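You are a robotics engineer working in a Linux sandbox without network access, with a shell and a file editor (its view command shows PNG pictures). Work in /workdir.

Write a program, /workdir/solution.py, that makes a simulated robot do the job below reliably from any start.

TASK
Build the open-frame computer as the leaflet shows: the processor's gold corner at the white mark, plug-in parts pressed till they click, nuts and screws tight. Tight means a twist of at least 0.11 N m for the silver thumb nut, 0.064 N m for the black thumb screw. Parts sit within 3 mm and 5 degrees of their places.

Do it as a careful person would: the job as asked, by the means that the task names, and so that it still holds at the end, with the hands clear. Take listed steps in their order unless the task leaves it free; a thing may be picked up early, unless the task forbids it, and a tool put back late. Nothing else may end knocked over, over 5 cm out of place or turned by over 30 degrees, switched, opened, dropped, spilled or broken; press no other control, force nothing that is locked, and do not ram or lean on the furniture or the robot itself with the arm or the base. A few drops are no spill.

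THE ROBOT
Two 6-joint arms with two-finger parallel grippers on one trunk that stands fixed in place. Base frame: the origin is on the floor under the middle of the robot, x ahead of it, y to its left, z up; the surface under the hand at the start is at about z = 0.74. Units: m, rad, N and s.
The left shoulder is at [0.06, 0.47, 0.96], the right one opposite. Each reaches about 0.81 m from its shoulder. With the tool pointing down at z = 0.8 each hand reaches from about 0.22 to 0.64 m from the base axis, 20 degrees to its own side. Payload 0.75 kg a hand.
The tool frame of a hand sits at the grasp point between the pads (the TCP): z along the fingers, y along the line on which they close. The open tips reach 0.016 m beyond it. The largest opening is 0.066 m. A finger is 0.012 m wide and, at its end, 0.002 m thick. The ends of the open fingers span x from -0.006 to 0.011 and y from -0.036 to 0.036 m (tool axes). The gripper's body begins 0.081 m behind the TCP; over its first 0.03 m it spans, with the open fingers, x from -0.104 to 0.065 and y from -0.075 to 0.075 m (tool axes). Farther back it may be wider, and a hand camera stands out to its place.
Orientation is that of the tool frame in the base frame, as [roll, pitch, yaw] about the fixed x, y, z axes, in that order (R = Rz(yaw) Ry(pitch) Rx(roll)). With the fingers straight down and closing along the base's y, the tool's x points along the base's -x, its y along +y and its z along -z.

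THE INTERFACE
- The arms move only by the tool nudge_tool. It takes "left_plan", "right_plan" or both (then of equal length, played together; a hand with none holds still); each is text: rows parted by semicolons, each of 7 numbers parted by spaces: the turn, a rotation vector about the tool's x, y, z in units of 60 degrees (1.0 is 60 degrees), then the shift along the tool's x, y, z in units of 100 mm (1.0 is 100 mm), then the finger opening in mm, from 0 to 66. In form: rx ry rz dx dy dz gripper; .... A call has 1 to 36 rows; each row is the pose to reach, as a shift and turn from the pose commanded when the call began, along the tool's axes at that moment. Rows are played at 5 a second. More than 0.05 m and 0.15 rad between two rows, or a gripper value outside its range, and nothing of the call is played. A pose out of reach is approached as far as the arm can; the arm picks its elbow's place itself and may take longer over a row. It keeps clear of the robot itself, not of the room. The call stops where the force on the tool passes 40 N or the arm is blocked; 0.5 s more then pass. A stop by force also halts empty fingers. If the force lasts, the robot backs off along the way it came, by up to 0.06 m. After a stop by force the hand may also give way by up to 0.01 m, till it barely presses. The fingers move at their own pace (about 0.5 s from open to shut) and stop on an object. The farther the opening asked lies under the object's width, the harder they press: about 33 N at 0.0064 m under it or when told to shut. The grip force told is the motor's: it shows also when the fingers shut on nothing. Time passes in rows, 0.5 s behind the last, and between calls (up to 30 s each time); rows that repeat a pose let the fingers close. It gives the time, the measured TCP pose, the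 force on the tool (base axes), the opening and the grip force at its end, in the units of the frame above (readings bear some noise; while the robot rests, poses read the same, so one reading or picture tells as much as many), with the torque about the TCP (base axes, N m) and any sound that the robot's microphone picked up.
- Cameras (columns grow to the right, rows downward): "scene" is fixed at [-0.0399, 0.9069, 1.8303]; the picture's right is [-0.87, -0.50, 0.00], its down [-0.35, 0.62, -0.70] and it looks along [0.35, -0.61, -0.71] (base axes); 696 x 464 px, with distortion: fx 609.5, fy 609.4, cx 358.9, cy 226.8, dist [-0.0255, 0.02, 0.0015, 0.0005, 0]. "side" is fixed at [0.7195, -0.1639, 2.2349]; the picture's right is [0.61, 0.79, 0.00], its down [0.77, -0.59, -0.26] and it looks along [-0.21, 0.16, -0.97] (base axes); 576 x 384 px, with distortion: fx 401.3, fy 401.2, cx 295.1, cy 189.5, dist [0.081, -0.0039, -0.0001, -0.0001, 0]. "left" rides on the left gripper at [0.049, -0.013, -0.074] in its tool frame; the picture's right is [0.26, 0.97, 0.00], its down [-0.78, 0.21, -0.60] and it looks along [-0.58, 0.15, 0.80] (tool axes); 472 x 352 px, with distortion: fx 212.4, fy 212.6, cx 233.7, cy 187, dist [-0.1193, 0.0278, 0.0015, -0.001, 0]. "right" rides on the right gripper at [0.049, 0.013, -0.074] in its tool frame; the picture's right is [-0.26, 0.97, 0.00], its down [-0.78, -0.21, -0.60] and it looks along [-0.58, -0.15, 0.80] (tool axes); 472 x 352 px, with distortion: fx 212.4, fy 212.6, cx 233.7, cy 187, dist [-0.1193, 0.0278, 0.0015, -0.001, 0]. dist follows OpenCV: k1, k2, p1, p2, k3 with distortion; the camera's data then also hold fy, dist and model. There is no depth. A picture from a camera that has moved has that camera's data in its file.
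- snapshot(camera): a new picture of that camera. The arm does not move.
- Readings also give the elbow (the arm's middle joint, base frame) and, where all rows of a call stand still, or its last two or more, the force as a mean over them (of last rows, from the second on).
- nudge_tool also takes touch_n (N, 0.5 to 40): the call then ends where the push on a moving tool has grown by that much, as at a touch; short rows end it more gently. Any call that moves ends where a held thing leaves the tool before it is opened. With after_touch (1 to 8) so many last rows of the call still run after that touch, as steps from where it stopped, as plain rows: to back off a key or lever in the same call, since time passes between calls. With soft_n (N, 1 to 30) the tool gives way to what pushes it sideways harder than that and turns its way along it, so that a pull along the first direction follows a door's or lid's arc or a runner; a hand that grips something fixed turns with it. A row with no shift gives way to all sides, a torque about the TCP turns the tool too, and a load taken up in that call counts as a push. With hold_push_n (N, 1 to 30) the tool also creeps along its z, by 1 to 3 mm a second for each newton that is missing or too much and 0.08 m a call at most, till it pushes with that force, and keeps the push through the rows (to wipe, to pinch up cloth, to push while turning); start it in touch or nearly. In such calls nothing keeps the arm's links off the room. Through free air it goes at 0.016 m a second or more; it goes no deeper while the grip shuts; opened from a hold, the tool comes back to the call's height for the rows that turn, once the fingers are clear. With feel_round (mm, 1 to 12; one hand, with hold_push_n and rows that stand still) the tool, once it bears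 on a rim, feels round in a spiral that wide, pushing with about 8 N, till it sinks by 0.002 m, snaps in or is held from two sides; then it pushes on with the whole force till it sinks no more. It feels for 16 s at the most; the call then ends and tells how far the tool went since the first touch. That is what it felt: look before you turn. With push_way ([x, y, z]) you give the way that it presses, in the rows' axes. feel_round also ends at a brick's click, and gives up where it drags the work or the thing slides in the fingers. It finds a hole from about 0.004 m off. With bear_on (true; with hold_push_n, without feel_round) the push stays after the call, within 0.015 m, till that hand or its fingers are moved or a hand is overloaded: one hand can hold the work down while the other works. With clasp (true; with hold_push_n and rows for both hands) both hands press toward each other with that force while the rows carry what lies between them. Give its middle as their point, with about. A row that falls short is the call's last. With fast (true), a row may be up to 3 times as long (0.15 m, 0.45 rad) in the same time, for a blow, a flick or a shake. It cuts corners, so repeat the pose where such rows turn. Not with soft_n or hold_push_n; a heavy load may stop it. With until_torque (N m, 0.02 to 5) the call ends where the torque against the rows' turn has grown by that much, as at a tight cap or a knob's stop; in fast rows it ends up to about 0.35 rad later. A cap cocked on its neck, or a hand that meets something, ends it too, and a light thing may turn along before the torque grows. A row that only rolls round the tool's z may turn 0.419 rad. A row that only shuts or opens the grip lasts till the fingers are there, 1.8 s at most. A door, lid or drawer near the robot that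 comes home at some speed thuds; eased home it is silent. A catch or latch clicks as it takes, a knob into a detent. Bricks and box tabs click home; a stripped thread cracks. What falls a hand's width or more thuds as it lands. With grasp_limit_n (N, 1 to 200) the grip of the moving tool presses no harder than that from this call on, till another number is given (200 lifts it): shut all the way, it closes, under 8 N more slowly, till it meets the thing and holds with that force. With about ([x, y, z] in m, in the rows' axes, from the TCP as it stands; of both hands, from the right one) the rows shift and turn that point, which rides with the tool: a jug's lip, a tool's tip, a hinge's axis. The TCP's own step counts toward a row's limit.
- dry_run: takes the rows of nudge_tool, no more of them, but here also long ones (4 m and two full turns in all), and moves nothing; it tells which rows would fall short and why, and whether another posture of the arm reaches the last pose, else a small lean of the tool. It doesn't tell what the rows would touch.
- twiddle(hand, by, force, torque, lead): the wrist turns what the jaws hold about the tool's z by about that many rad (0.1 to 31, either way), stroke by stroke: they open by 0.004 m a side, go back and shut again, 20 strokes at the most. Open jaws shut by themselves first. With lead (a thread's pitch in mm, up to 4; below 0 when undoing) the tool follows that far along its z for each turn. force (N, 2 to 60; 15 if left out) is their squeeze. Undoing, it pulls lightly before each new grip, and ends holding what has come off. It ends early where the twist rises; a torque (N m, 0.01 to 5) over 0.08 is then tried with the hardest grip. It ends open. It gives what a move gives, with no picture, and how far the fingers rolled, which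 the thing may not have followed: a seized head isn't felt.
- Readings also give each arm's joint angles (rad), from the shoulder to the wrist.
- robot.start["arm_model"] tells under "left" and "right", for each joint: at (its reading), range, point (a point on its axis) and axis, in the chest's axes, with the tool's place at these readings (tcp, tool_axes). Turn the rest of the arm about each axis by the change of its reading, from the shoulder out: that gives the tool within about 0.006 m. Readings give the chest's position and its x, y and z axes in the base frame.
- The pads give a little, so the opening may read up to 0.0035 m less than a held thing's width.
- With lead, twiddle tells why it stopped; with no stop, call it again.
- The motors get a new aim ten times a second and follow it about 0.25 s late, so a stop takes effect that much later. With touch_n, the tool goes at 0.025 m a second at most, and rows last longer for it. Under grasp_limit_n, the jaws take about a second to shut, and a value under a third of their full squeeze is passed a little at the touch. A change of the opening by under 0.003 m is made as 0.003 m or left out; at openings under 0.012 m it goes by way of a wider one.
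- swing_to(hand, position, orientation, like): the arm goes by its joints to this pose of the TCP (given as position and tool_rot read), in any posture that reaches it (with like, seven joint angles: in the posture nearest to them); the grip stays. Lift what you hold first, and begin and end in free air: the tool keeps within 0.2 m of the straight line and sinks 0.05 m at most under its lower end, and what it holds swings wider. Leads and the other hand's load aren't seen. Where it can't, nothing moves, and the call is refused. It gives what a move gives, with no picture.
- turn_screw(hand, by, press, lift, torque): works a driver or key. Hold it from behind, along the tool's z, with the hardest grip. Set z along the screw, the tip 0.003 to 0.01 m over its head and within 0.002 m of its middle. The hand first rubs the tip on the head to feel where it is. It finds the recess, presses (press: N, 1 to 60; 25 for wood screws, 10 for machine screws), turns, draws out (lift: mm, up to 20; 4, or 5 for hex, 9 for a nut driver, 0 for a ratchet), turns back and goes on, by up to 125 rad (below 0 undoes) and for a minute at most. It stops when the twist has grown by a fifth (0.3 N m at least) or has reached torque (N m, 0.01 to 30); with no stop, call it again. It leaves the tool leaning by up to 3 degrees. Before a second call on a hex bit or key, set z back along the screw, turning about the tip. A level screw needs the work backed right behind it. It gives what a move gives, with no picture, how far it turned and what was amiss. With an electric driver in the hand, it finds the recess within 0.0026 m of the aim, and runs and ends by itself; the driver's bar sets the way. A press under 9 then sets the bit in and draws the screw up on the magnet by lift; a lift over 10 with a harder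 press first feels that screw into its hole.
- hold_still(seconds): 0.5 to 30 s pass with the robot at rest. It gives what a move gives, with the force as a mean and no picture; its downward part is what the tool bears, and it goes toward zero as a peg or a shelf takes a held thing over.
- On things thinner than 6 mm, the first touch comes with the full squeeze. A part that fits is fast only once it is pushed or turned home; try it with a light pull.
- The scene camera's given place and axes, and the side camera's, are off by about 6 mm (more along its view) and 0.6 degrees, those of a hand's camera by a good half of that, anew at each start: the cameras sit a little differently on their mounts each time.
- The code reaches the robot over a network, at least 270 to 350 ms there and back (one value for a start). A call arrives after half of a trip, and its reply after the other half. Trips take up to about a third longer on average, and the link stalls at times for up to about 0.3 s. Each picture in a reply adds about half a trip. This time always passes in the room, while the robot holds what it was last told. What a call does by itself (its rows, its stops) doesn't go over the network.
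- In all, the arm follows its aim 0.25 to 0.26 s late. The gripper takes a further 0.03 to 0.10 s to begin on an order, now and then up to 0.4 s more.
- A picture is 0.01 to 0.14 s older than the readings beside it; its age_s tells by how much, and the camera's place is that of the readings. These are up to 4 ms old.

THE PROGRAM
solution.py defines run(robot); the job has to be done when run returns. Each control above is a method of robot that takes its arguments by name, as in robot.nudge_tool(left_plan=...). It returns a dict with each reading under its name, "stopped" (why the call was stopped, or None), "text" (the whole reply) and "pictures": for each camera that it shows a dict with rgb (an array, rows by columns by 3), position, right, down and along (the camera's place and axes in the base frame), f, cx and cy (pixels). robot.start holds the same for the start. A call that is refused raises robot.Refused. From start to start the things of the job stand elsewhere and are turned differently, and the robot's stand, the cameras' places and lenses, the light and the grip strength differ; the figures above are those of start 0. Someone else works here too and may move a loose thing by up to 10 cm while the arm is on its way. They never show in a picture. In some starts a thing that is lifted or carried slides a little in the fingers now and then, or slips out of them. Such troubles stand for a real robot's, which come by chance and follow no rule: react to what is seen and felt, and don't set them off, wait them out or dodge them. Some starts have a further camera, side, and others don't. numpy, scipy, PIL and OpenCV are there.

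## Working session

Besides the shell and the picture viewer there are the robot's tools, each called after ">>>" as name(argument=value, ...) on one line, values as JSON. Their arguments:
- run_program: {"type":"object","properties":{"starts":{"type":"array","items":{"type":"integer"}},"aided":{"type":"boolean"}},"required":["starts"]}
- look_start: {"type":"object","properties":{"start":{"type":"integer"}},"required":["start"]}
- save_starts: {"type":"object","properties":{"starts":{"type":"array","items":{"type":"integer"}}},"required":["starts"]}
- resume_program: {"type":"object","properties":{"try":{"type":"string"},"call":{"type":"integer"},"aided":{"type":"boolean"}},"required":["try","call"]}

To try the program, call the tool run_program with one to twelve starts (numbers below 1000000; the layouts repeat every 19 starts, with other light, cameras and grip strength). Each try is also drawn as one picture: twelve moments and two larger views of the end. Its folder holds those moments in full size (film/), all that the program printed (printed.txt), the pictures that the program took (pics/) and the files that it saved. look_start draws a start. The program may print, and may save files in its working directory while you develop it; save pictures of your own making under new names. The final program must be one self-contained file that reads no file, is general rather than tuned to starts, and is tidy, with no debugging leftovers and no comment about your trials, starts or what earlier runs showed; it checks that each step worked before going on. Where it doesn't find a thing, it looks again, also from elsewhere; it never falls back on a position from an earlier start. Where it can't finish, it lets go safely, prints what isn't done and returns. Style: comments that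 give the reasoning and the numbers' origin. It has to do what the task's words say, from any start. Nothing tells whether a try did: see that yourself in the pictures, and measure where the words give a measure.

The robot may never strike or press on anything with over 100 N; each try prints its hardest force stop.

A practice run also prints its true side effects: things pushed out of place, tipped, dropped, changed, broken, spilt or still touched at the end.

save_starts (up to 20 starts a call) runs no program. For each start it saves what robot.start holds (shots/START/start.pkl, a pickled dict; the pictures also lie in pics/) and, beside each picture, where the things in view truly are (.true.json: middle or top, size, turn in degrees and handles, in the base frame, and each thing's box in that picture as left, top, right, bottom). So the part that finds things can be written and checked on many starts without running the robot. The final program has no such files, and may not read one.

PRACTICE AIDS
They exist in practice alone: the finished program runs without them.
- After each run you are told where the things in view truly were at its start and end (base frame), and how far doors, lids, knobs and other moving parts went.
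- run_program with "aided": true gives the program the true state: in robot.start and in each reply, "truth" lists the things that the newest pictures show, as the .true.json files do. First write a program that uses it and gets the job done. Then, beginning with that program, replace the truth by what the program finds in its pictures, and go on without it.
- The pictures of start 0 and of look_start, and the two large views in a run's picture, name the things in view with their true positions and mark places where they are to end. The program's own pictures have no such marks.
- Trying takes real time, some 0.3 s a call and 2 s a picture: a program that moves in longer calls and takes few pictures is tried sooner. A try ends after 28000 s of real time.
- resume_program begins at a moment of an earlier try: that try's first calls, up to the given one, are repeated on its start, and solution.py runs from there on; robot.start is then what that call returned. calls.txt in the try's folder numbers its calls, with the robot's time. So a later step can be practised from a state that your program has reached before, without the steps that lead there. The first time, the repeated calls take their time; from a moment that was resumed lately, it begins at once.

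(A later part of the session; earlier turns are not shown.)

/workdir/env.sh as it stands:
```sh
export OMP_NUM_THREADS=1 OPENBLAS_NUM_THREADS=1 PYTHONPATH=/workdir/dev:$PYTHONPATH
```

```bash
cd /workdir; cat src/c_parts.py
```

```text
# ----------------------------------------------------------------------------------------------
# The things. Sizes (mm) are measured from close pictures. Each is drawn as it stands in the
# finished computer: x away from the robot, the cards' rail toward -y, the origin at its foot.
# ----------------------------------------------------------------------------------------------

def slot(length, inner, outer, top):
    """A white slot along y."""
    return fence('white', inner, length - 2, outer - inner, (18.7, top)) + box('grey', inner, length - 2, (18.7, 20.7))


def crosswise(solids):
    return [(points[:, [1, 0, 2]], material) for points, material in solids]


def bracket(y):
    """A card's metal end plate, and the tab on it whose screw hole lies at y."""
    return placed(box('metal', (-1.8, 18.2), (-9.5, 12.5), (104.5, 106)) + box('metal', (-1.8, 18.2), (12.5, 13.5), (8.4, 106))
                  + rod('black', (8.1, 0), 2.8, (104.4, 106.1), sides=12), (0, y, 0))


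def fan_housing(sides=24):
    """A square with a round hole, cut into convex pieces."""
    a = np.arange(sides + 1) * 2 * np.pi / sides
    way = np.c_[np.cos(a), np.sin(a)]
    inner, outer = way * 43.1 + (0, 46), way / np.abs(way).max(1, keepdims=True) * 46 + (0, 46)
    return sum((prism('white', [*inner[k:k + 2], *outer[k:k + 2]], (-12.5, 12.5), axis=0) for k in range(sides)), [])


def cradle(thickness):
    """Two posts that hold a card upright, and the bar that it stands on."""
    return (box('mat', (-7.2, -4.3), 6, (6, 43)) + box('mat', (thickness + 1, thickness + 4), 6, (6, 43))
            + box('mat', (-1, thickness), 6, (6, 19.7)))


# The frame's origin lies on the table under the middle of the processor's socket.
FRAME = Shape(
    box('metal', (-78.9, 183), (-139.8, 184.4), (0, 8.8)) + box('board', (-69.2, 173), (-101.4, 141.5), (10.4, 18.7))
    + box('grey', 23.5, 23.5, (18.7, 21.2)) + box('gold', 17.8, 17.8, (21.2, 21.4))
    + mirrored(box('white', (20.7, 23.6), (11.7, 23.6), (21.2, 24)) + box('white', (11.7, 20.7), (20.7, 23.6), (21.2, 24)), 0, 1)
    + mirrored(rod('metal', (0, 44), 5.4, (18.7, 23.6)) + rod('metal', (0, 44), 1.9, (23, 36.7), sides=12), 1)
    + prism('white', [(-39, 39), (-21.1, 39), (-39, 21.1)], (18.7, 18.9))
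    + placed(rod('white', (-43.9, 30), 2.8, (18.7, 23.8), sides=12) + box('grey', (-62.7, -52.7), (25, 35.1), (18.7, 23.8)),
             *[(0, -13 * k, 0) for k in range(7)])
    + placed(box('blue', 11.1, 39.6, (18.7, 21.3))
             + mirrored(box('black', 14.4, (41.2, 43.3), (18.7, 24.7))
                        + mirrored(box('black', (11.5, 14.4), (30, 41.2), (18.7, 24.7)), 0), 1), (53, 0, 0))
    + placed(slot(48, 2.8, 4.3, 25.8), (90, -8, 0)) + placed(slot(16.1, 2.8, 4.3, 25.8), (153, -39.8, 0))
    + placed(crosswise(slot(69.3, 2, 4.5, 24.7)) + mirrored(box('white', (67.2, 69.8), 1.2, (18.7, 33.9)), 0),
             (5, 92.2, 0), (5, 118.2, 0))
    + box('metal', (114.6, 155.1), (85.2, 125.2), (18.7, 23.3)) + box('metal', (-62, 44.9), (-102.7, -81.6), (18.7, 45.6))
    + placed(fence('black', 36.3, 4.7, 3.6, (9, 29.4)), (115, 166.1, 0))
    + box('metal', (67, 183), (-128.5, -106.7), (111.3, 123))
    + placed(box('metal', 5.7, 6.5, (9, 111.3)), (74, -117.6, 0), (176.8, -117.6, 0))
    + placed(rod('black', (0, -116.6), 2, (123, 123.1), sides=12), (98, 0, 0), (160.5, 0, 0))
    + placed(rod('white', (0, 0), 3.4, (18.7, 19.2), sides=12), *itertools.product((-62.8, 69.8, 166.7), (-69.8, 135.1), [0])))

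LEFT_TRAY = Shape(
    box('mat', 150, 115, (0, 6)) + placed(box('mat', 12, 12, (6, 14)), (-115, 55, 0))
    + placed(fence('mat', 13.8, 47.6, 2.2, (6, 17.2)), (10, 50, 0)) + placed(fence('mat', 17.8, 18.5, 2, (6, 13)), (114.5, 50, 0))
    + placed(fence('mat', 36.5, 4.8, 2, (6, 26.4)), (100, -75, 0))
    + placed(mirrored(box('mat', 14.5, (41.5, 43.5), (6, 9)) + mirrored(box('mat', (12.5, 14.5), (31, 41.5), (6, 9)), 0), 1), (-55, 55, 0))
    + placed(fence('mat', 68.8, 1.8, 1.8, (6, 15.2)), (-50, -40, 0), (-50, -88, 0)))

RIGHT_TRAY = Shape(
    box('mat', 150, 115, (0, 6)) + placed(box('mat', 11.8, 34.8, (6, 17)), (-115.8, -55, 0))
    + placed(rod('mat', (0, 0), 1.6, (6, 13.5), sides=8), (-120, 85, 0), (-120, 35, 0))
    + placed(box('mat', 16, 30, (6, 14)), (-50, 45, 0))
    + placed(cradle(12.6), (20.1, -59.8, 0), (20.1, 25.5, 0)) + placed(cradle(33.9), (90.6, -56.9, 0), (90.6, 82.8, 0)))

PROCESSOR = Shape(
    box('board', 20, 20, (0, 1.8)) + prism('gold', [(-20, 20), (-20, 10), (-10, 20)], (0.5, 1.9))
    + prism('metal', [(17.1, 17.1), (17.1, -17.1), (-17.1, -17.1), (-17.1, 10.4), (-10.4, 17.1)], (1.6, 5)))

SOCKET_FRAME = Shape(mirrored(box('red', (18.5, 27), 55, (0, 6)), 0)
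                     + mirrored(box('red', 18.5, (18.5, 55), (0, 6)) + rod('black', (0, 44), 2.6, (5, 6.1), sides=12), 1))

NUT = Shape(rod('metal', (0, 0), 8.9, (4, 14)) + rod('metal', (0, 0), 5.1, (0.1, 4), end_radius=8.9)
            + rod('black', (0, 0), 2, (0, 14.1), sides=12))

SHIELD = Shape(box('gold', 11, 40, (0, 5.5)) + placed(box('gold', 1, 40, (5.5, 13)), *[(5 * k, 0, 0) for k in range(-2, 3)]))

MEMORY = Shape(box('board', 66.6, 0.8, (0, 35.3)) + box('navy', 62.1, 3.5, (9.4, 39.3)) + box('white', 51, 3.4, (39.3, 39.5)))

COOLER = Shape(
    box('fins', 22, 46, (34, 119)) + box('grey', 22, 46, (119, 120.5)) + box('copper', 17, 17, (0, 12))
    + placed(mirrored(rod('copper', (0, 26), 3, (120.5, 122), sides=12) + rod('copper', (0, 26), 2.8, (22.6, 34), sides=8)
                      + prism('copper', [(14, 12), (15.2, 10.5), (28.8, 22.6), (23.2, 24.6)], (-2.8, 2.8), axis=0), 1),
             (-11, 0, 0), (0, 0, 0), (11, 0, 0))
    + mirrored(box('black', (-51, -12), (46.5, 49.5), (28, 63)) + box('black', (-51, -22), (36, 46.5), (28, 31))
               + box('black', (-51, -49), (39, 46.5), (31, 63)), 1))

FAN = Shape(fan_housing() + rod('white', (0, 46), 16.9, (-11.3, 12.5), axis=0) + rod('sky', (0, 46), 42, (-6.2, 2.5), axis=0))

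SOUND_CARD = Shape(bracket(-76.8) + box('teal', (-2.8, -0.8), (-57.4, 47.9), (16.7, 79)) + box('gold', 0.85, 12.5, (0, 8.6))
                   + box('black', 0.8, (-63.3, 49.6), (8.6, 80.5)) + box('teal', (0.8, 12.4), (-60.6, 49.6), (13, 80.5)))

GRAPHICS_CARD = Shape(
    bracket(-108.6) + box('orange', (-3, -0.8), (-89.4, 74.6), (16.8, 104.8)) + box('black', 0.8, (-95.1, 75.5), (8.6, 106))
    + box('orange', (0.8, 33.6), (-92.2, 75.5), (12.8, 105.5)) + box('gold', 0.85, 45, (0, 8.6))
    + rod('black', (0, 59.3), 39.9, (30, 33.7), axis=0, sides=24) + rod('orange', (0, 59.3), 15.3, (30, 33.9), axis=0))

SCREW = Shape(rod('black', (0, 0), 6.8, (13.4, 23)) + rod('black', (0, 0), 4, (9.4, 13.4), sides=12)
              + rod('metal', (0, 0), 1.9, (0.2, 9.4), sides=12))

DISK = Shape(box('purple', 35, 3.5, (0, 100)) + box('white', 27.6, 3.6, (37.2, 88.5)))

# Two bystanders that are tall enough to be in the way: an A3 sheet that leans back by 30 degrees, and a cloth.
LEAFLET = Shape(prism('white', [(0, 0), (148, 257), (152, 255), (150, 0)], (-212, 212), axis=1))
CLOTH = Shape(rod('teal', (0, 0), 105, (0, 45)) + rod('teal', (0, 0), 105, (45, 90), end_radius=60))

# In the base frame: the table, and the beam over its edge that the arms stand on, with their two pedestals.
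TABLE_TOP = Shape(box('wood', (170, 1050), 800, (700, 740)))
STAND = Shape(box('hand', (-50, 183), 640, (769, 836))
              + mirrored(rod('hand', (60, 470), 110, (832, 850)) + rod('hand', (60, 470), 65, (850, 990)), 1))

# The hand in its tool frame; the finger is drawn shut, on the +y side.
FINGER = ([(np.array([(-1.1, 0, 16), (9.3, 0, 16), (-1.1, 0.2, 16), (9.3, 0.2, 16), (-22.9, 6, -45), (26.5, 6, -45),
                      (20.6, 28.7, -45), (-19, 28.7, -45)]), 'hand')]
          + rod('hand', (16.7, -51.4), 11.5, (6.1, 24.7), axis=1) + box('hand', (-23, 22), (6.5, 25), (-81, -45)))
TIP = Z * 16 * MM
PAD = box('hand', (-6, 10), (0, 3), (8, 16))
BODY = Shape(box('hand', (-20, 25), 76, (-104, -80)) + box('hand', (25, 68), 30, (-100, -70))
             + box('hand', (-32, 17), 22, (-130, -82)) + box('hand', (-110, -32), 27, (-138, -95))
             + rod('hand', (0, 0), 33, (-230, -130), sides=8))


@functools.lru_cache(maxsize=8)
def fingers(opening_mm):
    return Shape(mirrored(placed(FINGER, (0, opening_mm / 2, 0)), 1))


# hand is the hand's pose in the part's frame as it shuts, carried the same once the part is off the table.
Grip = collections.namedtuple('Grip', 'hand carried width price')


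def pinch(point, across, width, way=-Z, swing=45, beyond=6, price=0.0):
    """Grips on a point (mm) that close along across, and come along way or up to swing degrees off it.

    The tips reach beyond mm past the point.
    """
    grips = []
    for angle, side in itertools.product(np.arange(-swing, swing + 1, 7.5), (1, -1)):
        y, z = side * unit(across), turn(unit(across) * angle * DEG) @ unit(way)
        hand = pose(np.c_[np.cross(y, z), y, z], np.array(point) * MM) @ at(0, 0, beyond - 16)
        if beyond == 0:  # Then it is the corners of a leaning hand's tips that come down to the point.
            hand = moved(hand, -unit(way) * max(np.array([-6, 6]) * (hand[:3, 0] @ unit(way))) * MM)
        grips.append(Grip(hand, hand, width * MM, price + (angle / 40) ** 2))
    return grips


def repeated(grips, turns):
    """The grips, carried over to other sides of a part."""
    return [grip._replace(hand=hand, carried=hand) for grip in grips for hand in turns @ grip.hand]


def round_grips(height, width, beyond, length):
    """Grips on the thick end of a nut or screw: from all sides when it stands, and to 5.2 mm under its axis when it lies.

    Beside a wall a finger may only find room nearer to the thin end, with the hand leaning away, or at the two ends.
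    """
    return (repeated(pinch((0, 0, height), X, width, swing=30, beyond=beyond), pose(rz(np.arange(0, 180, 15))))
            + pinch((5.2, 0, height), Y, width, X, 60, 0) + pinch((5.2, 0, height - 3), Y, width, X, 45, 0, 1)
            + repeated(pinch((2.8, 0, height), Y, width, X, 45, 0, 1.5), pose(rz(np.array([-20, 20]))))
            + [grip for aside in (-2.5, 0, 2.5) for grip in pinch((5.2, aside, length / 2), Z, length, X, 15, 0, 2 + abs(aside) / 3)])


def dangling(point, centre, across, width, ways, beyond, leans=(0,), price=1.0):
    """Grips so far from the centre of mass that the part swings down under them when it is lifted.

    On a thin tab the hand may also lean out of its plane.
    """
    down = np.subtract(centre, point) * (1 - np.abs(across))
    hung = itertools.cycle(pinch(point, across, width, down, 0, beyond))
    grips = zip((grip for way in ways for grip in pinch(point, across, width, way, 45, beyond, price)), hung)
    return [Grip(turned(grip.hand, grip.hand[:3, 0] * lean * DEG, np.array(point) * MM), last.hand, grip.width,
                 grip.price + (lean / 15) ** 2) for grip, last in grips for lean in leans]


class Part:
    """A kind of thing.

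    rests are its own directions that may point up when it lies loose, stands those in which it
    may be set down to change the grip, and likes the turns that leave it as it was.
    """

    def __init__(self, shape, mass=0.0, rests=(Z,), stands=(Z,), centre=None, grips=(), likes=(), round=False):
        self.shape, self.mass, self.loose, self.round = shape, mass, mass > 0, round
        self.rests, self.stands, self.grips = np.array(rests), stands, grips
        self.centre = shape.centre if centre is None else np.array(centre) * MM
        self.likes = np.array([np.eye(4), *(turned(np.eye(4), w, shape.centre) for w in likes)])

    def cloud(self):
        return self.shape.cloud(max(3 * MM, self.shape.radius / 11))


HALF_TURN, QUARTER_TURNS = [Z * np.pi], X * np.pi / 2 * np.arange(4)[:, None]
PARTS = {
    'frame': Part(FRAME), 'left tray': Part(LEFT_TRAY), 'right tray': Part(RIGHT_TRAY),
    'leaflet': Part(LEAFLET), 'cloth': Part(CLOTH, round=True),
    'processor': Part(PROCESSOR, 0.03, grips=pinch((0, 0, 3), X, 34.2, beyond=0) + pinch((0, 0, 3), Y, 34.2, beyond=0)),
    'socket frame': Part(SOCKET_FRAME, 0.03, grips=pinch((0, 0, 3), X, 54, beyond=4) + pinch((0, 0, 1.4), X, 54, beyond=0, price=1),
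                         likes=HALF_TURN),
    'nut': Part(NUT, 0.02, stands=(Z, -X), centre=(0, 0, 8), grips=round_grips(8.8, 17.4, 4, 14), round=True),
    'heat shield': Part(SHIELD, 0.03, (Z, X), grips=pinch((0, 0, 3.5), X, 22, beyond=0), likes=HALF_TURN),
    'memory': Part(MEMORY, 0.04, (Z, Y), (), grips=pinch((0, 0, 28), Y, 7, beyond=10), likes=HALF_TURN),
    'cooler': Part(COOLER, 0.3, (unit([0.89, 0, -0.45]), Z, Y, -Y, -X, -Z, unit([0.64, 0, 0.77])), (Y, -Y, -Z, Z), (0, 0, 68),
                   pinch((0, 0, 100), X, 44, beyond=12) + pinch((0, 0, 50), X, 44, Z, 30, 12, 0.5)
                   + pinch((0, 20, 84), X, 44, -Y, 45, 12, 0.5) + pinch((0, -20, 84), X, 44, Y, 45, 12, 0.5)
                   + dangling((0, 0, 5), (0, 0, 68), Y, 34, [unit([-1, 0, 0.5])], 5)),
    # A fan that lies flat is too wide for the hand, and is taken by the wall of its housing.
    'fan': Part(FAN, 0.08, (Z, X, -X), (Z, Y, -Z, -Y), likes=QUARTER_TURNS[1:], grips=repeated(
        pinch((0, 0, 88), X, 25, beyond=4) + pinch((5, 0, 90.5), Z, 3, -X, 30, 0, 1) + pinch((-7, 0, 90.5), Z, 3, X, 30, 0, 1),
        turned(np.eye(4), QUARTER_TURNS, FAN.centre))),
    'sound card': Part(SOUND_CARD, 0.1, (Z, X, -X, -Y), (-Y,), (5, -10, 48), pinch((4.8, -5, 64), X, 15.2, beyond=12)
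                       + dangling((8.5, -77.5, 105.2), (5, -10, 48), Z, 1.5, [X, -X], 5, (-20, 0, 20))),
    'graphics card': Part(GRAPHICS_CARD, 0.3, (X, -X, Z, -Y, unit([1, 0, 1]), unit([-1, 0, 1]), unit([-1, 0, 2])), (-Y,), (15, -10, 58),
                          pinch((15.3, -8, 85), X, 36.6, beyond=12) + pinch((15.3, -32, 82), X, 36.6, beyond=12, price=0.5)
                          + dangling((8.5, -109.3, 105.2), (15, -10, 58), Z, 1.5, [X, -X], 5, (-20, 0, 20))
                          + dangling((8.5, -114.5, 105.2), (15, -10, 58), Z, 1.5, [X, -X], 5, (-20, 0, 20), 2)),
    'screw': Part(SCREW, 0.01, stands=(-X,), centre=(0, 0, 17), round=True,
                  grips=round_grips(18, 14, 3, 23) + pinch((5.2, 0, 2), Y, 3.8, X, 45, 0, 0.5)),
    'disk': Part(DISK, 0.06, (Z, Y), (), grips=pinch((0, 0, 82), Y, 7, beyond=12), likes=HALF_TURN)}
```

```bash
cd /workdir; cat src/a_geom.py; cat dev/dry.py dev/x7.py dev/wrap.py dev/ed.py
```

```text
import collections
import contextlib
import functools
import itertools
import re

import cv2
import numpy as np
from scipy.ndimage import gaussian_filter1d, grey_dilation, map_coordinates
from scipy.spatial import ConvexHull
from scipy.spatial.transform import Rotation

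MM = 0.001
DEG = np.pi / 180
X, Y, Z = np.eye(3)
RANDOM = np.random.default_rng(0)
TABLE = 0.74


# ----------------------------------------------------------------------------------------------
# Poses: 4 x 4 matrices in metres. A small change of a pose is six numbers, a shift and a
# rotation vector, both in the parent's axes and about the pose's own origin.
# ----------------------------------------------------------------------------------------------

def norm(v):
    return float(np.linalg.norm(v))


def unit(v):
    return np.asarray(v, float) / norm(v)


def turn(w):
    return Rotation.from_rotvec(np.array(w, float)).as_matrix()


def turn_of(R):
    return Rotation.from_matrix(R).as_rotvec()


def spin(axis, angle):
    """Rotation matrices about a coordinate axis, for one angle or an array of them."""
    R = np.zeros(np.shape(angle) + (3, 3))
    i, j = (axis + 1) % 3, (axis + 2) % 3
    R[..., axis, axis] = 1
    R[..., i, i] = R[..., j, j] = np.cos(angle)
    R[..., j, i], R[..., i, j] = np.sin(angle), -np.sin(angle)
    return R


def rx(degrees):
    return spin(0, degrees * DEG)


def ry(degrees):
    return spin(1, degrees * DEG)


def rz(degrees):
    return spin(2, degrees * DEG)


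def pose(R=np.eye(3), p=(0, 0, 0)):
    T = np.zeros(np.broadcast_shapes(np.shape(R)[:-2], np.shape(p)[:-1]) + (4, 4))
    T[..., :3, :3], T[..., :3, 3], T[..., 3, 3] = R, p, 1
    return T


def at(x, y, z, R=np.eye(3)):
    """A pose whose place is given in millimetres."""
    return pose(R, np.array([x, y, z]) * MM)


def inv(T):
    back = T[..., :3, :3].swapaxes(-1, -2)
    return pose(back, -(back @ T[..., :3, 3:])[..., 0])


def apply(T, points):
    """One point or several, carried by one pose or by each of several."""
    turned = np.asarray(points) @ T[..., :3, :3].swapaxes(-1, -2)
    return turned + (T[..., :3, 3] if np.ndim(points) == 1 else T[..., None, :3, 3])


def moved(T, shift):
    return pose(T[..., :3, :3], T[..., :3, 3] + shift)


def turned(T, w, centre):
    """The pose after a turn about a point."""
    return pose(turn(w), centre) @ moved(T, -np.asarray(centre))


def changed(T, d):
    return pose(turn(d[..., 3:]) @ T[..., :3, :3], T[..., :3, 3] + d[..., :3])


def change(A, B):
    """The change that takes pose A to pose B."""
    return np.r_[B[:3, 3] - A[:3, 3], turn_of(B[:3, :3] @ A[:3, :3].T)]


def lever(r):
    """Carries a small change to a point that lies r away on the same rigid body."""
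    A = np.eye(6)
    A[:3, 3:] = [[0, r[2], -r[1]], [-r[2], 0, r[0]], [r[1], -r[0], 0]]
    return A


def both(R):
    return np.kron(np.eye(2), R)


def spread(shift, angle):
    """The covariance of a pose from standard deviations in mm and degrees (one or three each)."""
    return np.diag(np.r_[np.ones(3) * shift * MM, np.ones(3) * angle * DEG] ** 2)


def angle_between(a, b):
    return float(np.arccos(np.clip(unit(a) @ unit(b), -1, 1)))


def aligning(a, b):
    """The smallest rotation that takes direction a to direction b."""
    return Rotation.align_vectors([b], [a])[0].as_matrix()


# ----------------------------------------------------------------------------------------------
# Shapes: every thing is a list of convex solids, each the hull of its corners (mm) and a material.
# ----------------------------------------------------------------------------------------------

def box(material, x, y, z):
    """Each of x, y, z is a range, or a half width about zero."""
    spans = [(-s, s) if np.isscalar(s) else s for s in (x, y, z)]
    return [(np.array(list(itertools.product(*spans)), float), material)]


def prism(material, outline, span, axis=2):
    """A convex outline in the other two axes, drawn out along one axis."""
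    return [(np.array([np.insert(np.array(p, float), axis, h) for h in span for p in outline]), material)]


def rod(material, centre, radius, span, axis=2, end_radius=None, sides=16):
    """A cylinder, or with end_radius a cone."""
    a = (np.arange(sides) + 0.5) * 2 * np.pi / sides
    ring = np.c_[np.cos(a), np.sin(a)] / np.cos(np.pi / sides) ** 0.5
    radii = radius, radius if end_radius is None else end_radius
    return [(np.vstack([np.insert(ring * r + centre, axis, h, axis=1) for r, h in zip(radii, span)]), material)]


def placed(solids, *shifts):
    return [(points + shift, material) for shift in shifts for points, material in solids]


def mirrored(solids, *axes):
    for axis in axes:
        solids = solids + [(points * np.where(np.arange(3) == axis, -1, 1), m) for points, m in solids]
    return solids


def fence(material, x, y, wall, z):
    """Four walls round a pocket of these half widths."""
    return mirrored(box(material, (x, x + wall), y + wall, z), 0) + mirrored(box(material, x, (y, y + wall), z), 1)


def thinned(points, spacing):
    return points[np.unique(np.floor(points / spacing + 0.37).astype(int), axis=0, return_index=True)[1]]


class Shape:
    """Solids prepared for ray casting, distance tests and edge tracking."""
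    REACH, GRID = 30 * MM, 2.5 * MM  # of the table of distances

    def __init__(self, solids):
        self.solids, self.corners = solids, [points * MM for points, _ in solids]
        self.material = np.array([MATERIAL[m] for _, m in solids])
        self.points = np.vstack(self.corners)
        self.low = np.array([c.min(0) for c in self.corners])
        self.high = np.array([c.max(0) for c in self.corners])
        self.centre = (self.low.min(0) + self.high.max(0)) / 2
        self.radius = norm(self.high.max(0) - self.centre)
        planes, edges, skin, first = [], [], [], 0
        for k, corners in enumerate(self.corners):
            hull = ConvexHull(corners)
            eq = hull.equations
            planes.append(eq[np.unique(eq.round(5), axis=0, return_index=True)[1]])
            for i, j in zip(*np.nonzero(hull.neighbors > np.arange(len(eq))[:, None])):
                other = hull.neighbors[i, j]
                if eq[i, :3] @ eq[other, :3] < 0.9999:
                    edges.append((*(np.delete(hull.simplices[i], j) + first), k, *eq[i, :3], *eq[other, :3]))
            skin += [(*corners[s].ravel(), *e[:3], k) for s, e in zip(hull.simplices, eq)]
            first += len(corners)
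        most = max(len(p) for p in planes)
        self.planes = np.array([p[np.arange(most) % len(p)] for p in planes], np.float32)
        self.skin = np.array(skin)
        self.sample_edges(np.array(edges))

    def sample_edges(self, edges, step=1.5 * MM):
        """Points along the edges; the golden-ratio rank thins them evenly at any viewing distance."""
        ends = edges[:, :2].astype(int)
        along = self.points[ends[:, 1]] - self.points[ends[:, 0]]
        length = np.linalg.norm(along, axis=1)
        count = np.clip(np.round(length / step), 1, 200).astype(int)
        e = np.repeat(np.arange(len(edges)), count)
        share = np.concatenate([(np.arange(n) + 0.5) / n for n in count])
        point = self.points[ends[e, 0]] + along[e] * share[:, None]
        bare = self.distance(point, MM) > -0.05 * MM
        e = e[bare]
        self.edge_ends, self.edge_share, self.edge_point = ends[e], share[bare], point[bare]
        self.edge_step = (along / count[:, None])[e]
        self.edge_faces = edges[e, 3:].reshape(-1, 2, 3)
        self.edge_solid = edges[e, 2].astype(int)
        self.edge_rank = np.arange(len(e)) * 0.618034 % 1

    def surface(self, count):
        """Random points of the outer surface: places, normals, materials and the area each stands for."""
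        corners = self.skin[:, :9].reshape(-1, 3, 3)
        area = np.linalg.norm(np.cross(corners[:, 1] - corners[:, 0], corners[:, 2] - corners[:, 0]), axis=1) / 2
        k = np.searchsorted(np.cumsum(area), (np.arange(count) + 0.5) / count * area.sum())
        point = np.einsum('nk,nkd->nd', np.random.default_rng(1).dirichlet(np.ones(3), count), corners[k])
        normal = self.skin[k, 9:12]
        bare = self.distance(point + normal * 0.1 * MM, MM) > 0
        return point[bare], normal[bare], self.material[self.skin[k[bare], 12].astype(int)], area.sum() / count

    def distance(self, points, reach):
        """How far each point is outside the shape (negative inside), up to reach."""
        result = np.full(len(points), reach)
        close = np.nonzero(((points > self.low.min(0) - reach) & (points < self.high.max(0) + reach)).all(1))[0]
        if len(close):
            p = points[close].astype(np.float32)
            near = np.ones((len(p), len(self.low)), bool)
            for a in range(3):
                near &= (p[:, a, None] > self.low[:, a] - reach) & (p[:, a, None] < self.high[:, a] + reach)
            i, k = np.nonzero(near)
            planes = self.planes[k]
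            np.minimum.at(result, close[i], (np.einsum('nfd,nd->nf', planes[..., :3], p[i]) + planes[..., 3]).max(1))
        return result

    def field(self):
        """The same distances on a grid, for testing many poses at once."""
        low, high = self.low.min(0) - self.REACH, self.high.max(0) + self.REACH
        grid = max(self.GRID, self.radius / 100)
        axes = [np.arange(a, b + grid, grid, dtype=np.float32) for a, b in zip(low, high)]
        field = np.full([len(a) for a in axes], self.REACH, np.float32)
        for planes, a, b in zip(self.planes, self.low - self.REACH, self.high + self.REACH):
            window = tuple(slice(*np.searchsorted(axes[k], [a[k], b[k]])) for k in range(3))
            x, y, z = np.ix_(*(axis[w] for axis, w in zip(axes, window)))
            outside = functools.reduce(np.maximum, (p[0] * x + p[1] * y + p[3] + p[2] * z
                                                    for p in np.unique(planes, axis=0)))
            np.minimum(field[window], outside, out=field[window])
        return field, low, grid

    def gap(self, points):
        field, low, grid = self.field
        cells = (points.reshape(-1, 3) - low) / grid
        return map_coordinates(field, cells.T, order=1, cval=self.REACH).reshape(points.shape[:-1])

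    def outline(self):
        return self.points[ConvexHull(self.points).vertices]

    def samples(self):
        """Surface points as from surface, then 60 directions and which points each of them sees."""
        points, normals, materials, area = self.surface(150 if self.radius < 0.03 else 420)
        k = np.arange(60) + 0.5
        ways = spin(2, k * 2.39996) @ spin(1, np.arccos(1 - k / 30)) @ Z
        visible = np.ones((len(ways), len(points)), bool)
        for row, eye in zip(visible, self.centre + ways * 5 * self.radius):
            hit, depth, *_ = self.cast(eye, points + normals * 0.3 * MM - eye)
            row[hit[depth < 1]] = False
        return points, normals, materials, area, ways, visible

    def cloud(self, spacing):
        """Points on the corners, edges and faces, about that far apart."""
        return thinned(np.vstack([self.points, self.edge_point, self.surface(4000)[0]]), spacing)

    def cast(self, eye, rays):
        """First hits of rays from one point: which rays hit, how far along, the solid and the normal."""
        rays = rays.astype(np.float32)
        with np.errstate(divide='ignore', invalid='ignore'):
            enter, leave = np.float32(0), np.float32(np.inf)
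            for a in range(3):
                t0, t1 = ((end[:, a] - eye[a]).astype(np.float32) / rays[:, a, None] for end in (self.low, self.high))
                enter, leave = np.maximum(enter, np.minimum(t0, t1)), np.minimum(leave, np.maximum(t0, t1))
            i, k = np.nonzero(enter <= leave)
            slope = np.einsum('nfd,nd->nf', self.planes[k, :, :3], rays[i])
            t = -(self.planes[..., :3] @ eye + self.planes[..., 3]).astype(np.float32)[k] / slope
        entries = np.where(slope < 0, t, -np.inf)
        enter, leave = entries.max(1), np.where(slope >= 0, t, np.inf).min(1)
        hits = np.nonzero((enter <= leave) & (enter > 0))[0]
        hits = hits[np.lexsort((enter[hits], i[hits]))]
        hits = hits[np.unique(i[hits], return_index=True)[1]]
        return i[hits], enter[hits], k[hits], self.planes[k[hits], entries[hits].argmax(1), :3]
"""dry.py layouts [steps]: the whole job on an ideal robot without pictures"""
from logs import *
import os, types, traceback
from mock import Mock
P=pickle.load(open('/workdir/dev/poses.pkl','rb'))
class Ideal(Mock):
    def __init__(s,n): super().__init__(n); s.o['stopped']=None; s.o['text']=''; s.B=None; s.bias={'left':np.zeros(6),'right':np.zeros(6)}
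    def nudge_tool(s,**kw):
        o=dict(super().nudge_tool(**kw))
        for a in s.B.arms:
            q=a.ik(S.changed(s.cmd[a.side],s.bias[a.side])); T=a.fk(q+a.sag(q)); o[a.side+'_position']=T[:3,3]; o[a.side+'_tool_rot']=S.Rotation.from_matrix(T[:3,:3]).as_euler('xyz')
            o[a.side+'_width']=max(o[a.side+'_width'], s.B.holding.get(a.side,0)); o[a.side+'_contact_force']=o[a.side+'_wrist_torque']=np.zeros(3)
        if getattr(s,'tw',0):
            for a in s.B.arms:
                if a.side+'_plan' in kw: o[a.side+'_width']=max(s.tw,o[a.side+'_width'])
            if 'until_torque' in kw:
                s.n+=1
                if s.n>6:
                    o['stopped']='torque'
                    for a in s.B.arms:
                        if a.side+'_plan' in kw:
                            aim=S.changed(s.cmd[a.side],s.bias[a.side]); s.cmd[a.side]=S.pose(S.Rotation.from_euler('xyz',o[a.side+'_tool_rot']).as_matrix(),o[a.side+'_position']); s.bias[a.side]=S.change(s.cmd[a.side],aim)
        return o
    def twiddle(s,**kw):
        o=s.nudge_tool(); o['text']='twist'; return o
class Dry(S.Builder):
    verbose=False
    def __init__(s,n):
        r=Ideal(n); super().__init__(r); r.B=s; s.holding={}; s.floor=S.TABLE; s.clutter=np.zeros(S.MAP.SHAPE,np.float32); s.r=r
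        for a in s.arms: r.cmd[a.side]=a.command
        T=truth(n)
        for k,t in s.things.items():
            p=P[n].get(k,T.get(k))
            if p is not None and t.kind=='screw' and os.environ.get('FLIP') and abs(p[2,2])<.5: p=S.turned(p,S.Z*np.pi,S.apply(p,t.part.shape.centre))
            if p is not None: s.put(t,p,S.spread(1,1))
    def note(s,*w):
        if s.verbose or w[0] in('LEG','TROUBLE','twist'): print('  ',round(s.r.o['t']),*[np.round(x,2) if isinstance(x,(float,np.ndarray)) else x for x in w])
    def glance(s,arm,*things):
        s.r.pics+=1; return types.SimpleNamespace(fits=[types.SimpleNamespace(quality=.5,weight=50) for t in things],T=arm.hand@arm.mount.value)
    def confirm(s,*a): pass
    def find_gold(s,*a): pass
    def fix(s,a): a.hover=lambda: a.play([a.ik(a.command)-(a.sag(a.q) if a.reply['stopped'] else 0)])
    def push(s,arm,hand,forces,point,wobble=1.2,aside=0): super().push(arm,hand,np.zeros(len(forces)),point,wobble)
    def pick(s,thing,leg): s.w=leg.grip.width; super().pick(thing,leg)
    def fingers_to(s,arm,opening,rows=2):
        s.holding[arm.side]=s.w-.001 if rows==4 else 0; super().fingers_to(arm,opening,rows)
    def find_swing(s,thing,grip,angles,arms): thing.estimate.value=S.inv(grip)
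    def inspect(s,thing,place): thing.found=True; return True
    def find_again(s,step): s.things[step.name].found=True
    def tighten(s,step): s.r.tw=s.things[step.name].part.grips[0].width-.001; s.r.n=0; super().tighten(step); s.r.tw=0
    def feel_in(s,step,wanted): s.slide(s.things[step.name].arm,wanted(step.inside-1))
    def press(s,arm,hand,point,most,clicks): s.link.catches.append(1)
if __name__=='__main__':
    for n in map(int,sys.argv[1].split(',')):
        B=Dry(n); print('== layout',n); B.verbose=len(sys.argv)>3
        for st in S.STEPS:
            if len(sys.argv)>2 and sys.argv[2]!='all' and not any(k in st.name for k in sys.argv[2].split(',')):
                B.put_on(B.things[st.name],B.things[st.base],st.seat,S.spread(1,1)); continue
            t=time.time()
            try: B.install(st)
            except S.Trouble as e:
                print('  TROUBLE',st.name,e)
                for a in B.arms:
                    if a.held: B.detach(a); B.holding[a.side]=0
                B.put_on(B.things[st.name],B.things[st.base],st.seat,S.spread(1,1))
            print('  cpu %.1f'%(time.time()-t),st.name)
        print('sim',round(B.r.o['t']),'calls',B.r.calls,'pics',B.r.pics)
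class X7(Builder):
    def report(B, word, step):
        super().report(word, step)
        if word in ('let go', 'DONE'): tell(B, step.name.rstrip(' 12').replace('heat ', ''))
SKIP = json.load(open('/workdir/dev/skip.json'))
def run(robot):
    B = make(X7, robot); t0 = time.time(); failed = []
    try:
        if not B.label: B.survey(); B.mark('surveyed')
    except Exception as e:
        B.note('FAILED survey', traceback.format_exc()[-700:]); return
    B.note('not found', [k for k, t in B.things.items() if not t.found])
    names = [s.name for s in STEPS]
    for step in STEPS[names.index(B.label) + 1 if B.label in names else 0:]:
        if str(START) in SKIP and not any(w in step.name for w in SKIP[str(START)].split()): continue
        if step.base in failed: continue
        B.note('STEP', step.name); t1 = B.tap.t; B.tap.cap = t1 + SKIP.get('cap', 700)
        try: B.install(step)
        except Exception as e:
            B.note('FAILED', step.name, repr(e)[:150] if isinstance(e, Trouble) else traceback.format_exc()[-900:]); failed.append(step.name)
            try:
                if not isinstance(e, Trouble): B.recover(B.things[step.name])
                B.finish()
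            except Exception as e: B.note('FAILED finish', traceback.format_exc()[-900:]); break
            if len(failed) > 2: break
        B.tap.cap = 1e9; B.mark(step.name); B.note('TOOK', step.name, B.tap.t - t1, 'real', time.time() - t0)
    B.note('END', failed, B.link.catches); B.finish(); print('failed:', failed)


# ---- development wrapper ----
import pickle, os, time, traceback, glob, json
START = int(os.getcwd().split('start')[-1].split('_')[0]) if 'start' in os.getcwd() else -1
def fmt(w):
    if isinstance(w, (float, np.floating)): return '%.3g' % w
    if isinstance(w, (list, tuple, np.ndarray)): return '[' + ' '.join(fmt(x) if not isinstance(x, (float, np.floating)) else '%g' % round(float(x), 3 if np.abs(np.array(w, float)).max() < 1 else 1) for x in w) + ']'
    return str(w)
class Tap:
    def __init__(s, robot):
        s.robot, s.start, s.n, s.t = robot, robot.start, 0, robot.start['t']
        s.log = open('log.txt', 'w'); s.calls = open('calls.pkl', 'wb'); s.Refused = getattr(robot, 'Refused', Exception); s.truth = {}
    cap = 1e9
    def __getattr__(s, name):
        def call(**kw):
            if s.t > getattr(s, 'cap', 1e9): s.cap = 1e9; raise TimeoutError('step cap')
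            r = getattr(s.robot, name)(**kw); s.n += 1; s.t = r.get('t') or s.t; s.last = r
            for t in r.get('truth') or []:
                if isinstance(t, dict): s.truth.setdefault(t['name'], []).append((s.t, t))
            extra = [l for l in r.get('text', '').split('\n') if l and not l.startswith(('t:', 'left', 'right', 'chest', 'stops so far'))]
            if name != 'snapshot' and (extra or r.get('stopped')): s.say('  *', name, r.get('stopped'), ' / '.join(extra)[:400])
            pickle.dump((s.n, name, kw, {k: v for k, v in r.items() if k != 'pictures'}), s.calls); s.calls.flush()
            return r
        return call
    def say(s, *w): s.log.write('%d %.0f ' % (s.n, s.t) + ' '.join(fmt(x) for x in w) + '\n'); s.log.flush()
def snapshot_state(B):
    return dict(catches=list(B.link.catches), slips=B.link.slips, belief=B.belief.saved(), floor=B.floor, clutter=np.packbits(B.clutter > 0) if hasattr(B, 'clutter') else None, things={k: (t.found, t.arm and t.arm.side, {'_base': t.base and t.base.name} | {a: b for a, b in vars(t).items() if a not in ('estimate', 'arm', 'found', 'part', 'base')}) for k, t in B.things.items()},
                arms=[{a: b for a, b in vars(arm).items() if isinstance(b, (np.ndarray, float, int))} for arm in B.arms])
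def restore_state(B, st):
    B.belief.restore(st['belief']); B.floor = st['floor']; B.link.catches = list(st.get('catches', [])); B.link.slips = st.get('slips', 0)
    if st.get('clutter') is not None: B.clutter = np.unpackbits(st['clutter'])[:np.prod(MAP.SHAPE)].reshape(MAP.SHAPE).astype(np.float32)
    for arm, d in zip(B.arms, st['arms']): vars(arm).update(d); arm.held = None
    for k, (f, side, d) in st['things'].items():
        t = B.things[k]; vars(t).update(d); t.found = f; t.arm = side and B.arms[side == 'right']
        t.base = B.things.get(d.get('_base')); vars(t).pop('_base', None)
        if t.arm: t.arm.held = t
def make(cls, robot):
    tap = Tap(robot); resumed = robot.start['t'] > 0; os.makedirs('/workdir/states', exist_ok=True)
    if resumed: tap.start = pickle.load(open(f'/workdir/shots/{START % 19}/start.pkl', 'rb'))
    class Dev(cls):
        def note(s, *w): tap.say(*w)
        def view(s, arm, picture=None):
            picture = picture or s.link.call('snapshot', camera=arm.side)['pictures'][arm.side]
            pickle.dump(dict(n=tap.n, side=arm.side, pic=picture, state=snapshot_state(s)), views); views.flush()
            return super().view(arm, picture)
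        def mark(s, label):
            s.fingers_to(s.arms[0], s.arms[0].opening, 1)
            pickle.dump((label, snapshot_state(s)), open(f'/workdir/states/{START}_{tap.t:.1f}.pkl', 'wb')); tap.say('MARK', label)
    views = open('views.pkl', 'wb'); B = Dev(tap); B.label = None; B.tap = tap
    if resumed:
        f = min(glob.glob(f'/workdir/states/{START}_*.pkl'), key=lambda f: abs(float(f.split('_')[-1][:-4]) - robot.start['t']))
        B.label, st = pickle.load(open(f, 'rb')); restore_state(B, st); tap.say('resumed', f, B.label)
        for arm in B.arms: arm.reply = robot.start
    return B
def small_truth(B, kind):
    ts = [t for f in glob.glob(f'/workdir/shots/{START % 19}/pics/*.true.json') for t in json.load(open(f))['things'] if 'thumb ' + kind in t['name']]
    ts = list({tuple(t['centre']): t for t in ts}.values())
    new = [(tt, t) for k, v in B.tap.truth.items() if 'thumb ' + kind in k for tt, t in v]
    if new:
        last = max(tt for tt, t in new); now = [t for tt, t in new if tt == last]
        if len(now) == 2: ts = now
        else:
            B.known = getattr(B, 'known', {}); old = B.known.get(kind, ts)
            k = int(np.argmin([norm(np.array(o['centre']) - now[0]['centre']) for o in old])); ts = [now[0], old[1 - k]]
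        B.known = {**getattr(B, 'known', {}), kind: ts}
    return sorted((t for t in ts if abs(t['centre'][1] - B.things['frame'].T[1, 3]) > .13 and t['centre'][2] < .78), key=lambda t: (t['tilt'], t['centre'][1]))
def tell(B, word):
    for k, v in B.tap.truth.items():
        if word in k:
            for tt, t in v[-2:]:
                if tt == v[-1][0]: B.note('   truth', k, tt, t['centre'], t['yaw'], t['tilt'], t['foot_top_z'])
def self_shift(B):
    t = [v for k, v in B.tap.truth.items() if k == 'card holder'][0][-1][1]
    return np.r_[B.things['right tray'].T[:2, 3] - t['centre'][:2], 0]
class Ed:
    def __init__(s,p): s.p=p if '/' in p else '/workdir/src/'+p; s.s=open(s.p).read()
    def rep(s,a,b,n=1):
        assert s.s.count(a)==n or (n==0 and a in s.s),(s.s.count(a),a); s.s=s.s.replace(a,b); return s.save()
    def cut(s,a,b,new):
        i=s.s.index(a); j=s.s.index(b,i) if b else len(s.s); s.s=s.s[:i]+new+s.s[j:]; return s.save()
    def save(s): open(s.p,'w').write(s.s); return s
```

```bash
cd /workdir; . ./env.sh; cat dev/why.py dev/top.py dev/logs.py; cat dev/mock.py | head -40
```

```text
"""why.py layout:name ... : best first grips and what limits their room"""
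from dry import *
np.set_printoptions(suppress=True,precision=2,linewidth=200)
for a in sys.argv[1:]:
    n,name=a.split(':'); name=name.replace('_',' '); B=Dry(int(n))
    for st in S.STEPS:
        if st.name==name: break
        B.put_on(B.things[st.name],B.things[st.base],st.seat,S.spread(1,1))
    th=B.things[name]; print('==',a,th.centre.round(3),'up',th.T[2,:3],'yaw x',th.T[:2,0],'z',th.T[:2,2], 'low', (S.apply(th.T,th.part.cloud)[:,2].min()*1e3).round(1))
    res=[]
    if th.part.round:
        x,y,z=th.T[:3,2]; th.estimate.value=S.pose(S.spin(2,np.arctan2(y,x))@S.spin(1,np.arccos(np.clip(z,-1,1))),th.T[:3,3])
    names={id(t.part.shape):k for k,t in B.things.items()}
    for arm in B.arms:
        H=th.T@np.array([g.hand for g in th.part.grips]); c=B.reach_costs(arm,H); obs=B.obstacles(arm,[th],other=False)+[(th.part.shape,th.T)]
        print(arm.side,'reachable',np.isfinite(c).sum(),'of',len(c))
        for k in np.nonzero(np.isfinite(c))[0]:
            g=th.part.grips[k]; room,op=B.grip_room(arm,H[k],g.width,obs,(10,7,5,3)); res.append((room,arm,k,c[k]+g.price,op,H[k],obs))
    for room,arm,k,c,op,h,obs in sorted(res,key=lambda r:-r[0])[:3]:
        g=th.part.grips[k]; per=sorted((float(round(1e3*B.grip_room(arm,h,op,[o],[0])[0],1)),names.get(id(o[0]),'stand')) for o in obs)[:2]
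        print('  %s k%d room %.1f cost %.1f open %.0f'%(arm.side,k,room*1e3,c,op*1e3),h[:3,2],(S.apply(g.hand,S.TIP)*1e3).round(),per,'none',round(1e3*B.grip_room(arm,h,op,[],[0])[0],1))
"""top.py layout:step ... : height maps, with the spots for that part"""
from dry import *
import cv2
ims=[]
for a in sys.argv[1:]:
    n,name=a.split(':'); name=name.replace('_',' '); B=Dry(int(n))
    for st in S.STEPS:
        if st.name==name: break
        B.put_on(B.things[st.name],B.things[st.base],st.seat,S.spread(1,1))
    th=B.things[name]; H=B.heights(); im=cv2.applyColorMap(np.uint8(np.clip(np.sqrt(H/.13),0,1)*255),cv2.COLORMAP_TURBO)
    im=cv2.resize(im,None,fx=2,fy=2,interpolation=cv2.INTER_NEAREST)
    sp=B.spots(th) if th.part.stands else []
    for T in sp:
        i,j=S.MAP.cells(S.apply(T,th.part.centre)); cv2.circle(im,(int(2*j),int(2*i)),1,(255,255,255) if abs(T[2,2])>.9 else (0,255,0),-1)
    for arm in B.arms:
        i,j=(arm.shoulder[:2]-S.MAP.LOW)/.003; cv2.circle(im,(int(2*j),int(2*i)),400,(200,200,200),1)
    im=np.ascontiguousarray(im[30:480,50:-50][::-1,::-1]); cv2.putText(im,f'{a} spots {len(sp)}',(5,16),0,.6,(255,255,255),1); ims.append(im)
while len(ims)%2: ims.append(ims[0]*0)
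cv2.imwrite('/tmp/a.png',np.vstack([np.hstack(ims[i:i+2]) for i in range(0,len(ims),2)]))
from replay import *
def folder(n): return glob.glob(f'/workdir/runs/011_start{n}')[0] if n==3 or n>=10 else f'/workdir/runs/010_start{n}'
def load(n):
    B=S.Finder(Fake(n)); L=pickle.load(open(folder(n)+'/log.pkl','rb')); return B,L
def step(B,l):
    arm=B.arms[l['side']=='right']; o=B.arms[l['side']=='left']
    arm.take(reply(l)); return B.view(arm,l['pic'])
def err(A,B_,shape=None):
    c=np.zeros(3) if shape is None else shape.centre
    return np.r_[(S.apply(A,c)-S.apply(B_,c))*1e3,np.degrees(S.norm(S.turn_of(A[:3,:3]@B_[:3,:3].T)))]
def state(n,f="st"):
    B,L=load(n); V={l['side'][0]+l['tag']:step(B,l) for l in L}
    st,fd=pickle.load(open(f"/tmp/{f}{n}.pkl",'rb')); B.belief.restore(st)
    for k in fd: B.things[k].found=True
    return B,V
def zoom(v,p,names,half=.09,size=300):
    px,d=v.project(np.array(p)); r=half*v.f/d; sc=size/2/r
    im=overlay(v,names,3); c=(px+.5)*3
    M=np.array([[sc/3,0,size/2-c[0]*sc/3],[0,sc/3,size/2-c[1]*sc/3]])
    return cv2.warpAffine(im,M,(size,size),flags=cv2.INTER_AREA)[::-1,::-1]
from replay import *
class Mock:
    Refused=KeyError
    """ideal kinematic robot"""
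    def __init__(s,n):
        s.start=pickle.load(open(f'/workdir/shots/{n}/start.pkl','rb')); s.o=dict(s.start); s.rows=0; s.calls=0; s.pics=0
        s.cmd={k:S.pose(S.Rotation.from_euler('xyz',s.o[k+'_tool_rot']).as_matrix(),s.o[k+'_position']) for k in('left','right')}
    def nudge_tool(s,**kw):
        for k in('left','right'):
            if k+'_plan' in kw:
                R=np.array([[float(x) for x in r.split()] for r in kw[k+'_plan'].split(';')]); T=S.pose(S.turn(R[:,:3]*np.pi/3),R[:,3:6]/10)
                A=np.concatenate([[np.eye(4)],T]); D=S.inv(A[:-1])@A[1:]
                a,b=np.linalg.norm(D[:,:3,3],axis=1).max(),np.linalg.norm(S.turn_of(D[:,:3,:3]),axis=1).max()
                assert kw.get('fast') or (a<.05 and b<.15) or (b<.419 and not R[:,[0,1,3,4,5]].any()),(a,b)
                s.cmd[k]=s.cmd[k]@T[-1]; s.o=dict(s.o); s.o[k+'_position']=s.cmd[k][:3,3]; s.o[k+'_tool_rot']=S.Rotation.from_matrix(s.cmd[k][:3,:3]).as_euler('xyz'); s.o[k+'_width']=R[-1,6]/1000
                s.rows+=len(R); s.calls+=1; s.o['t']+=len(R)*.2+.85
        return s.o
    def snapshot(s,camera): s.pics+=1; return s.start
```

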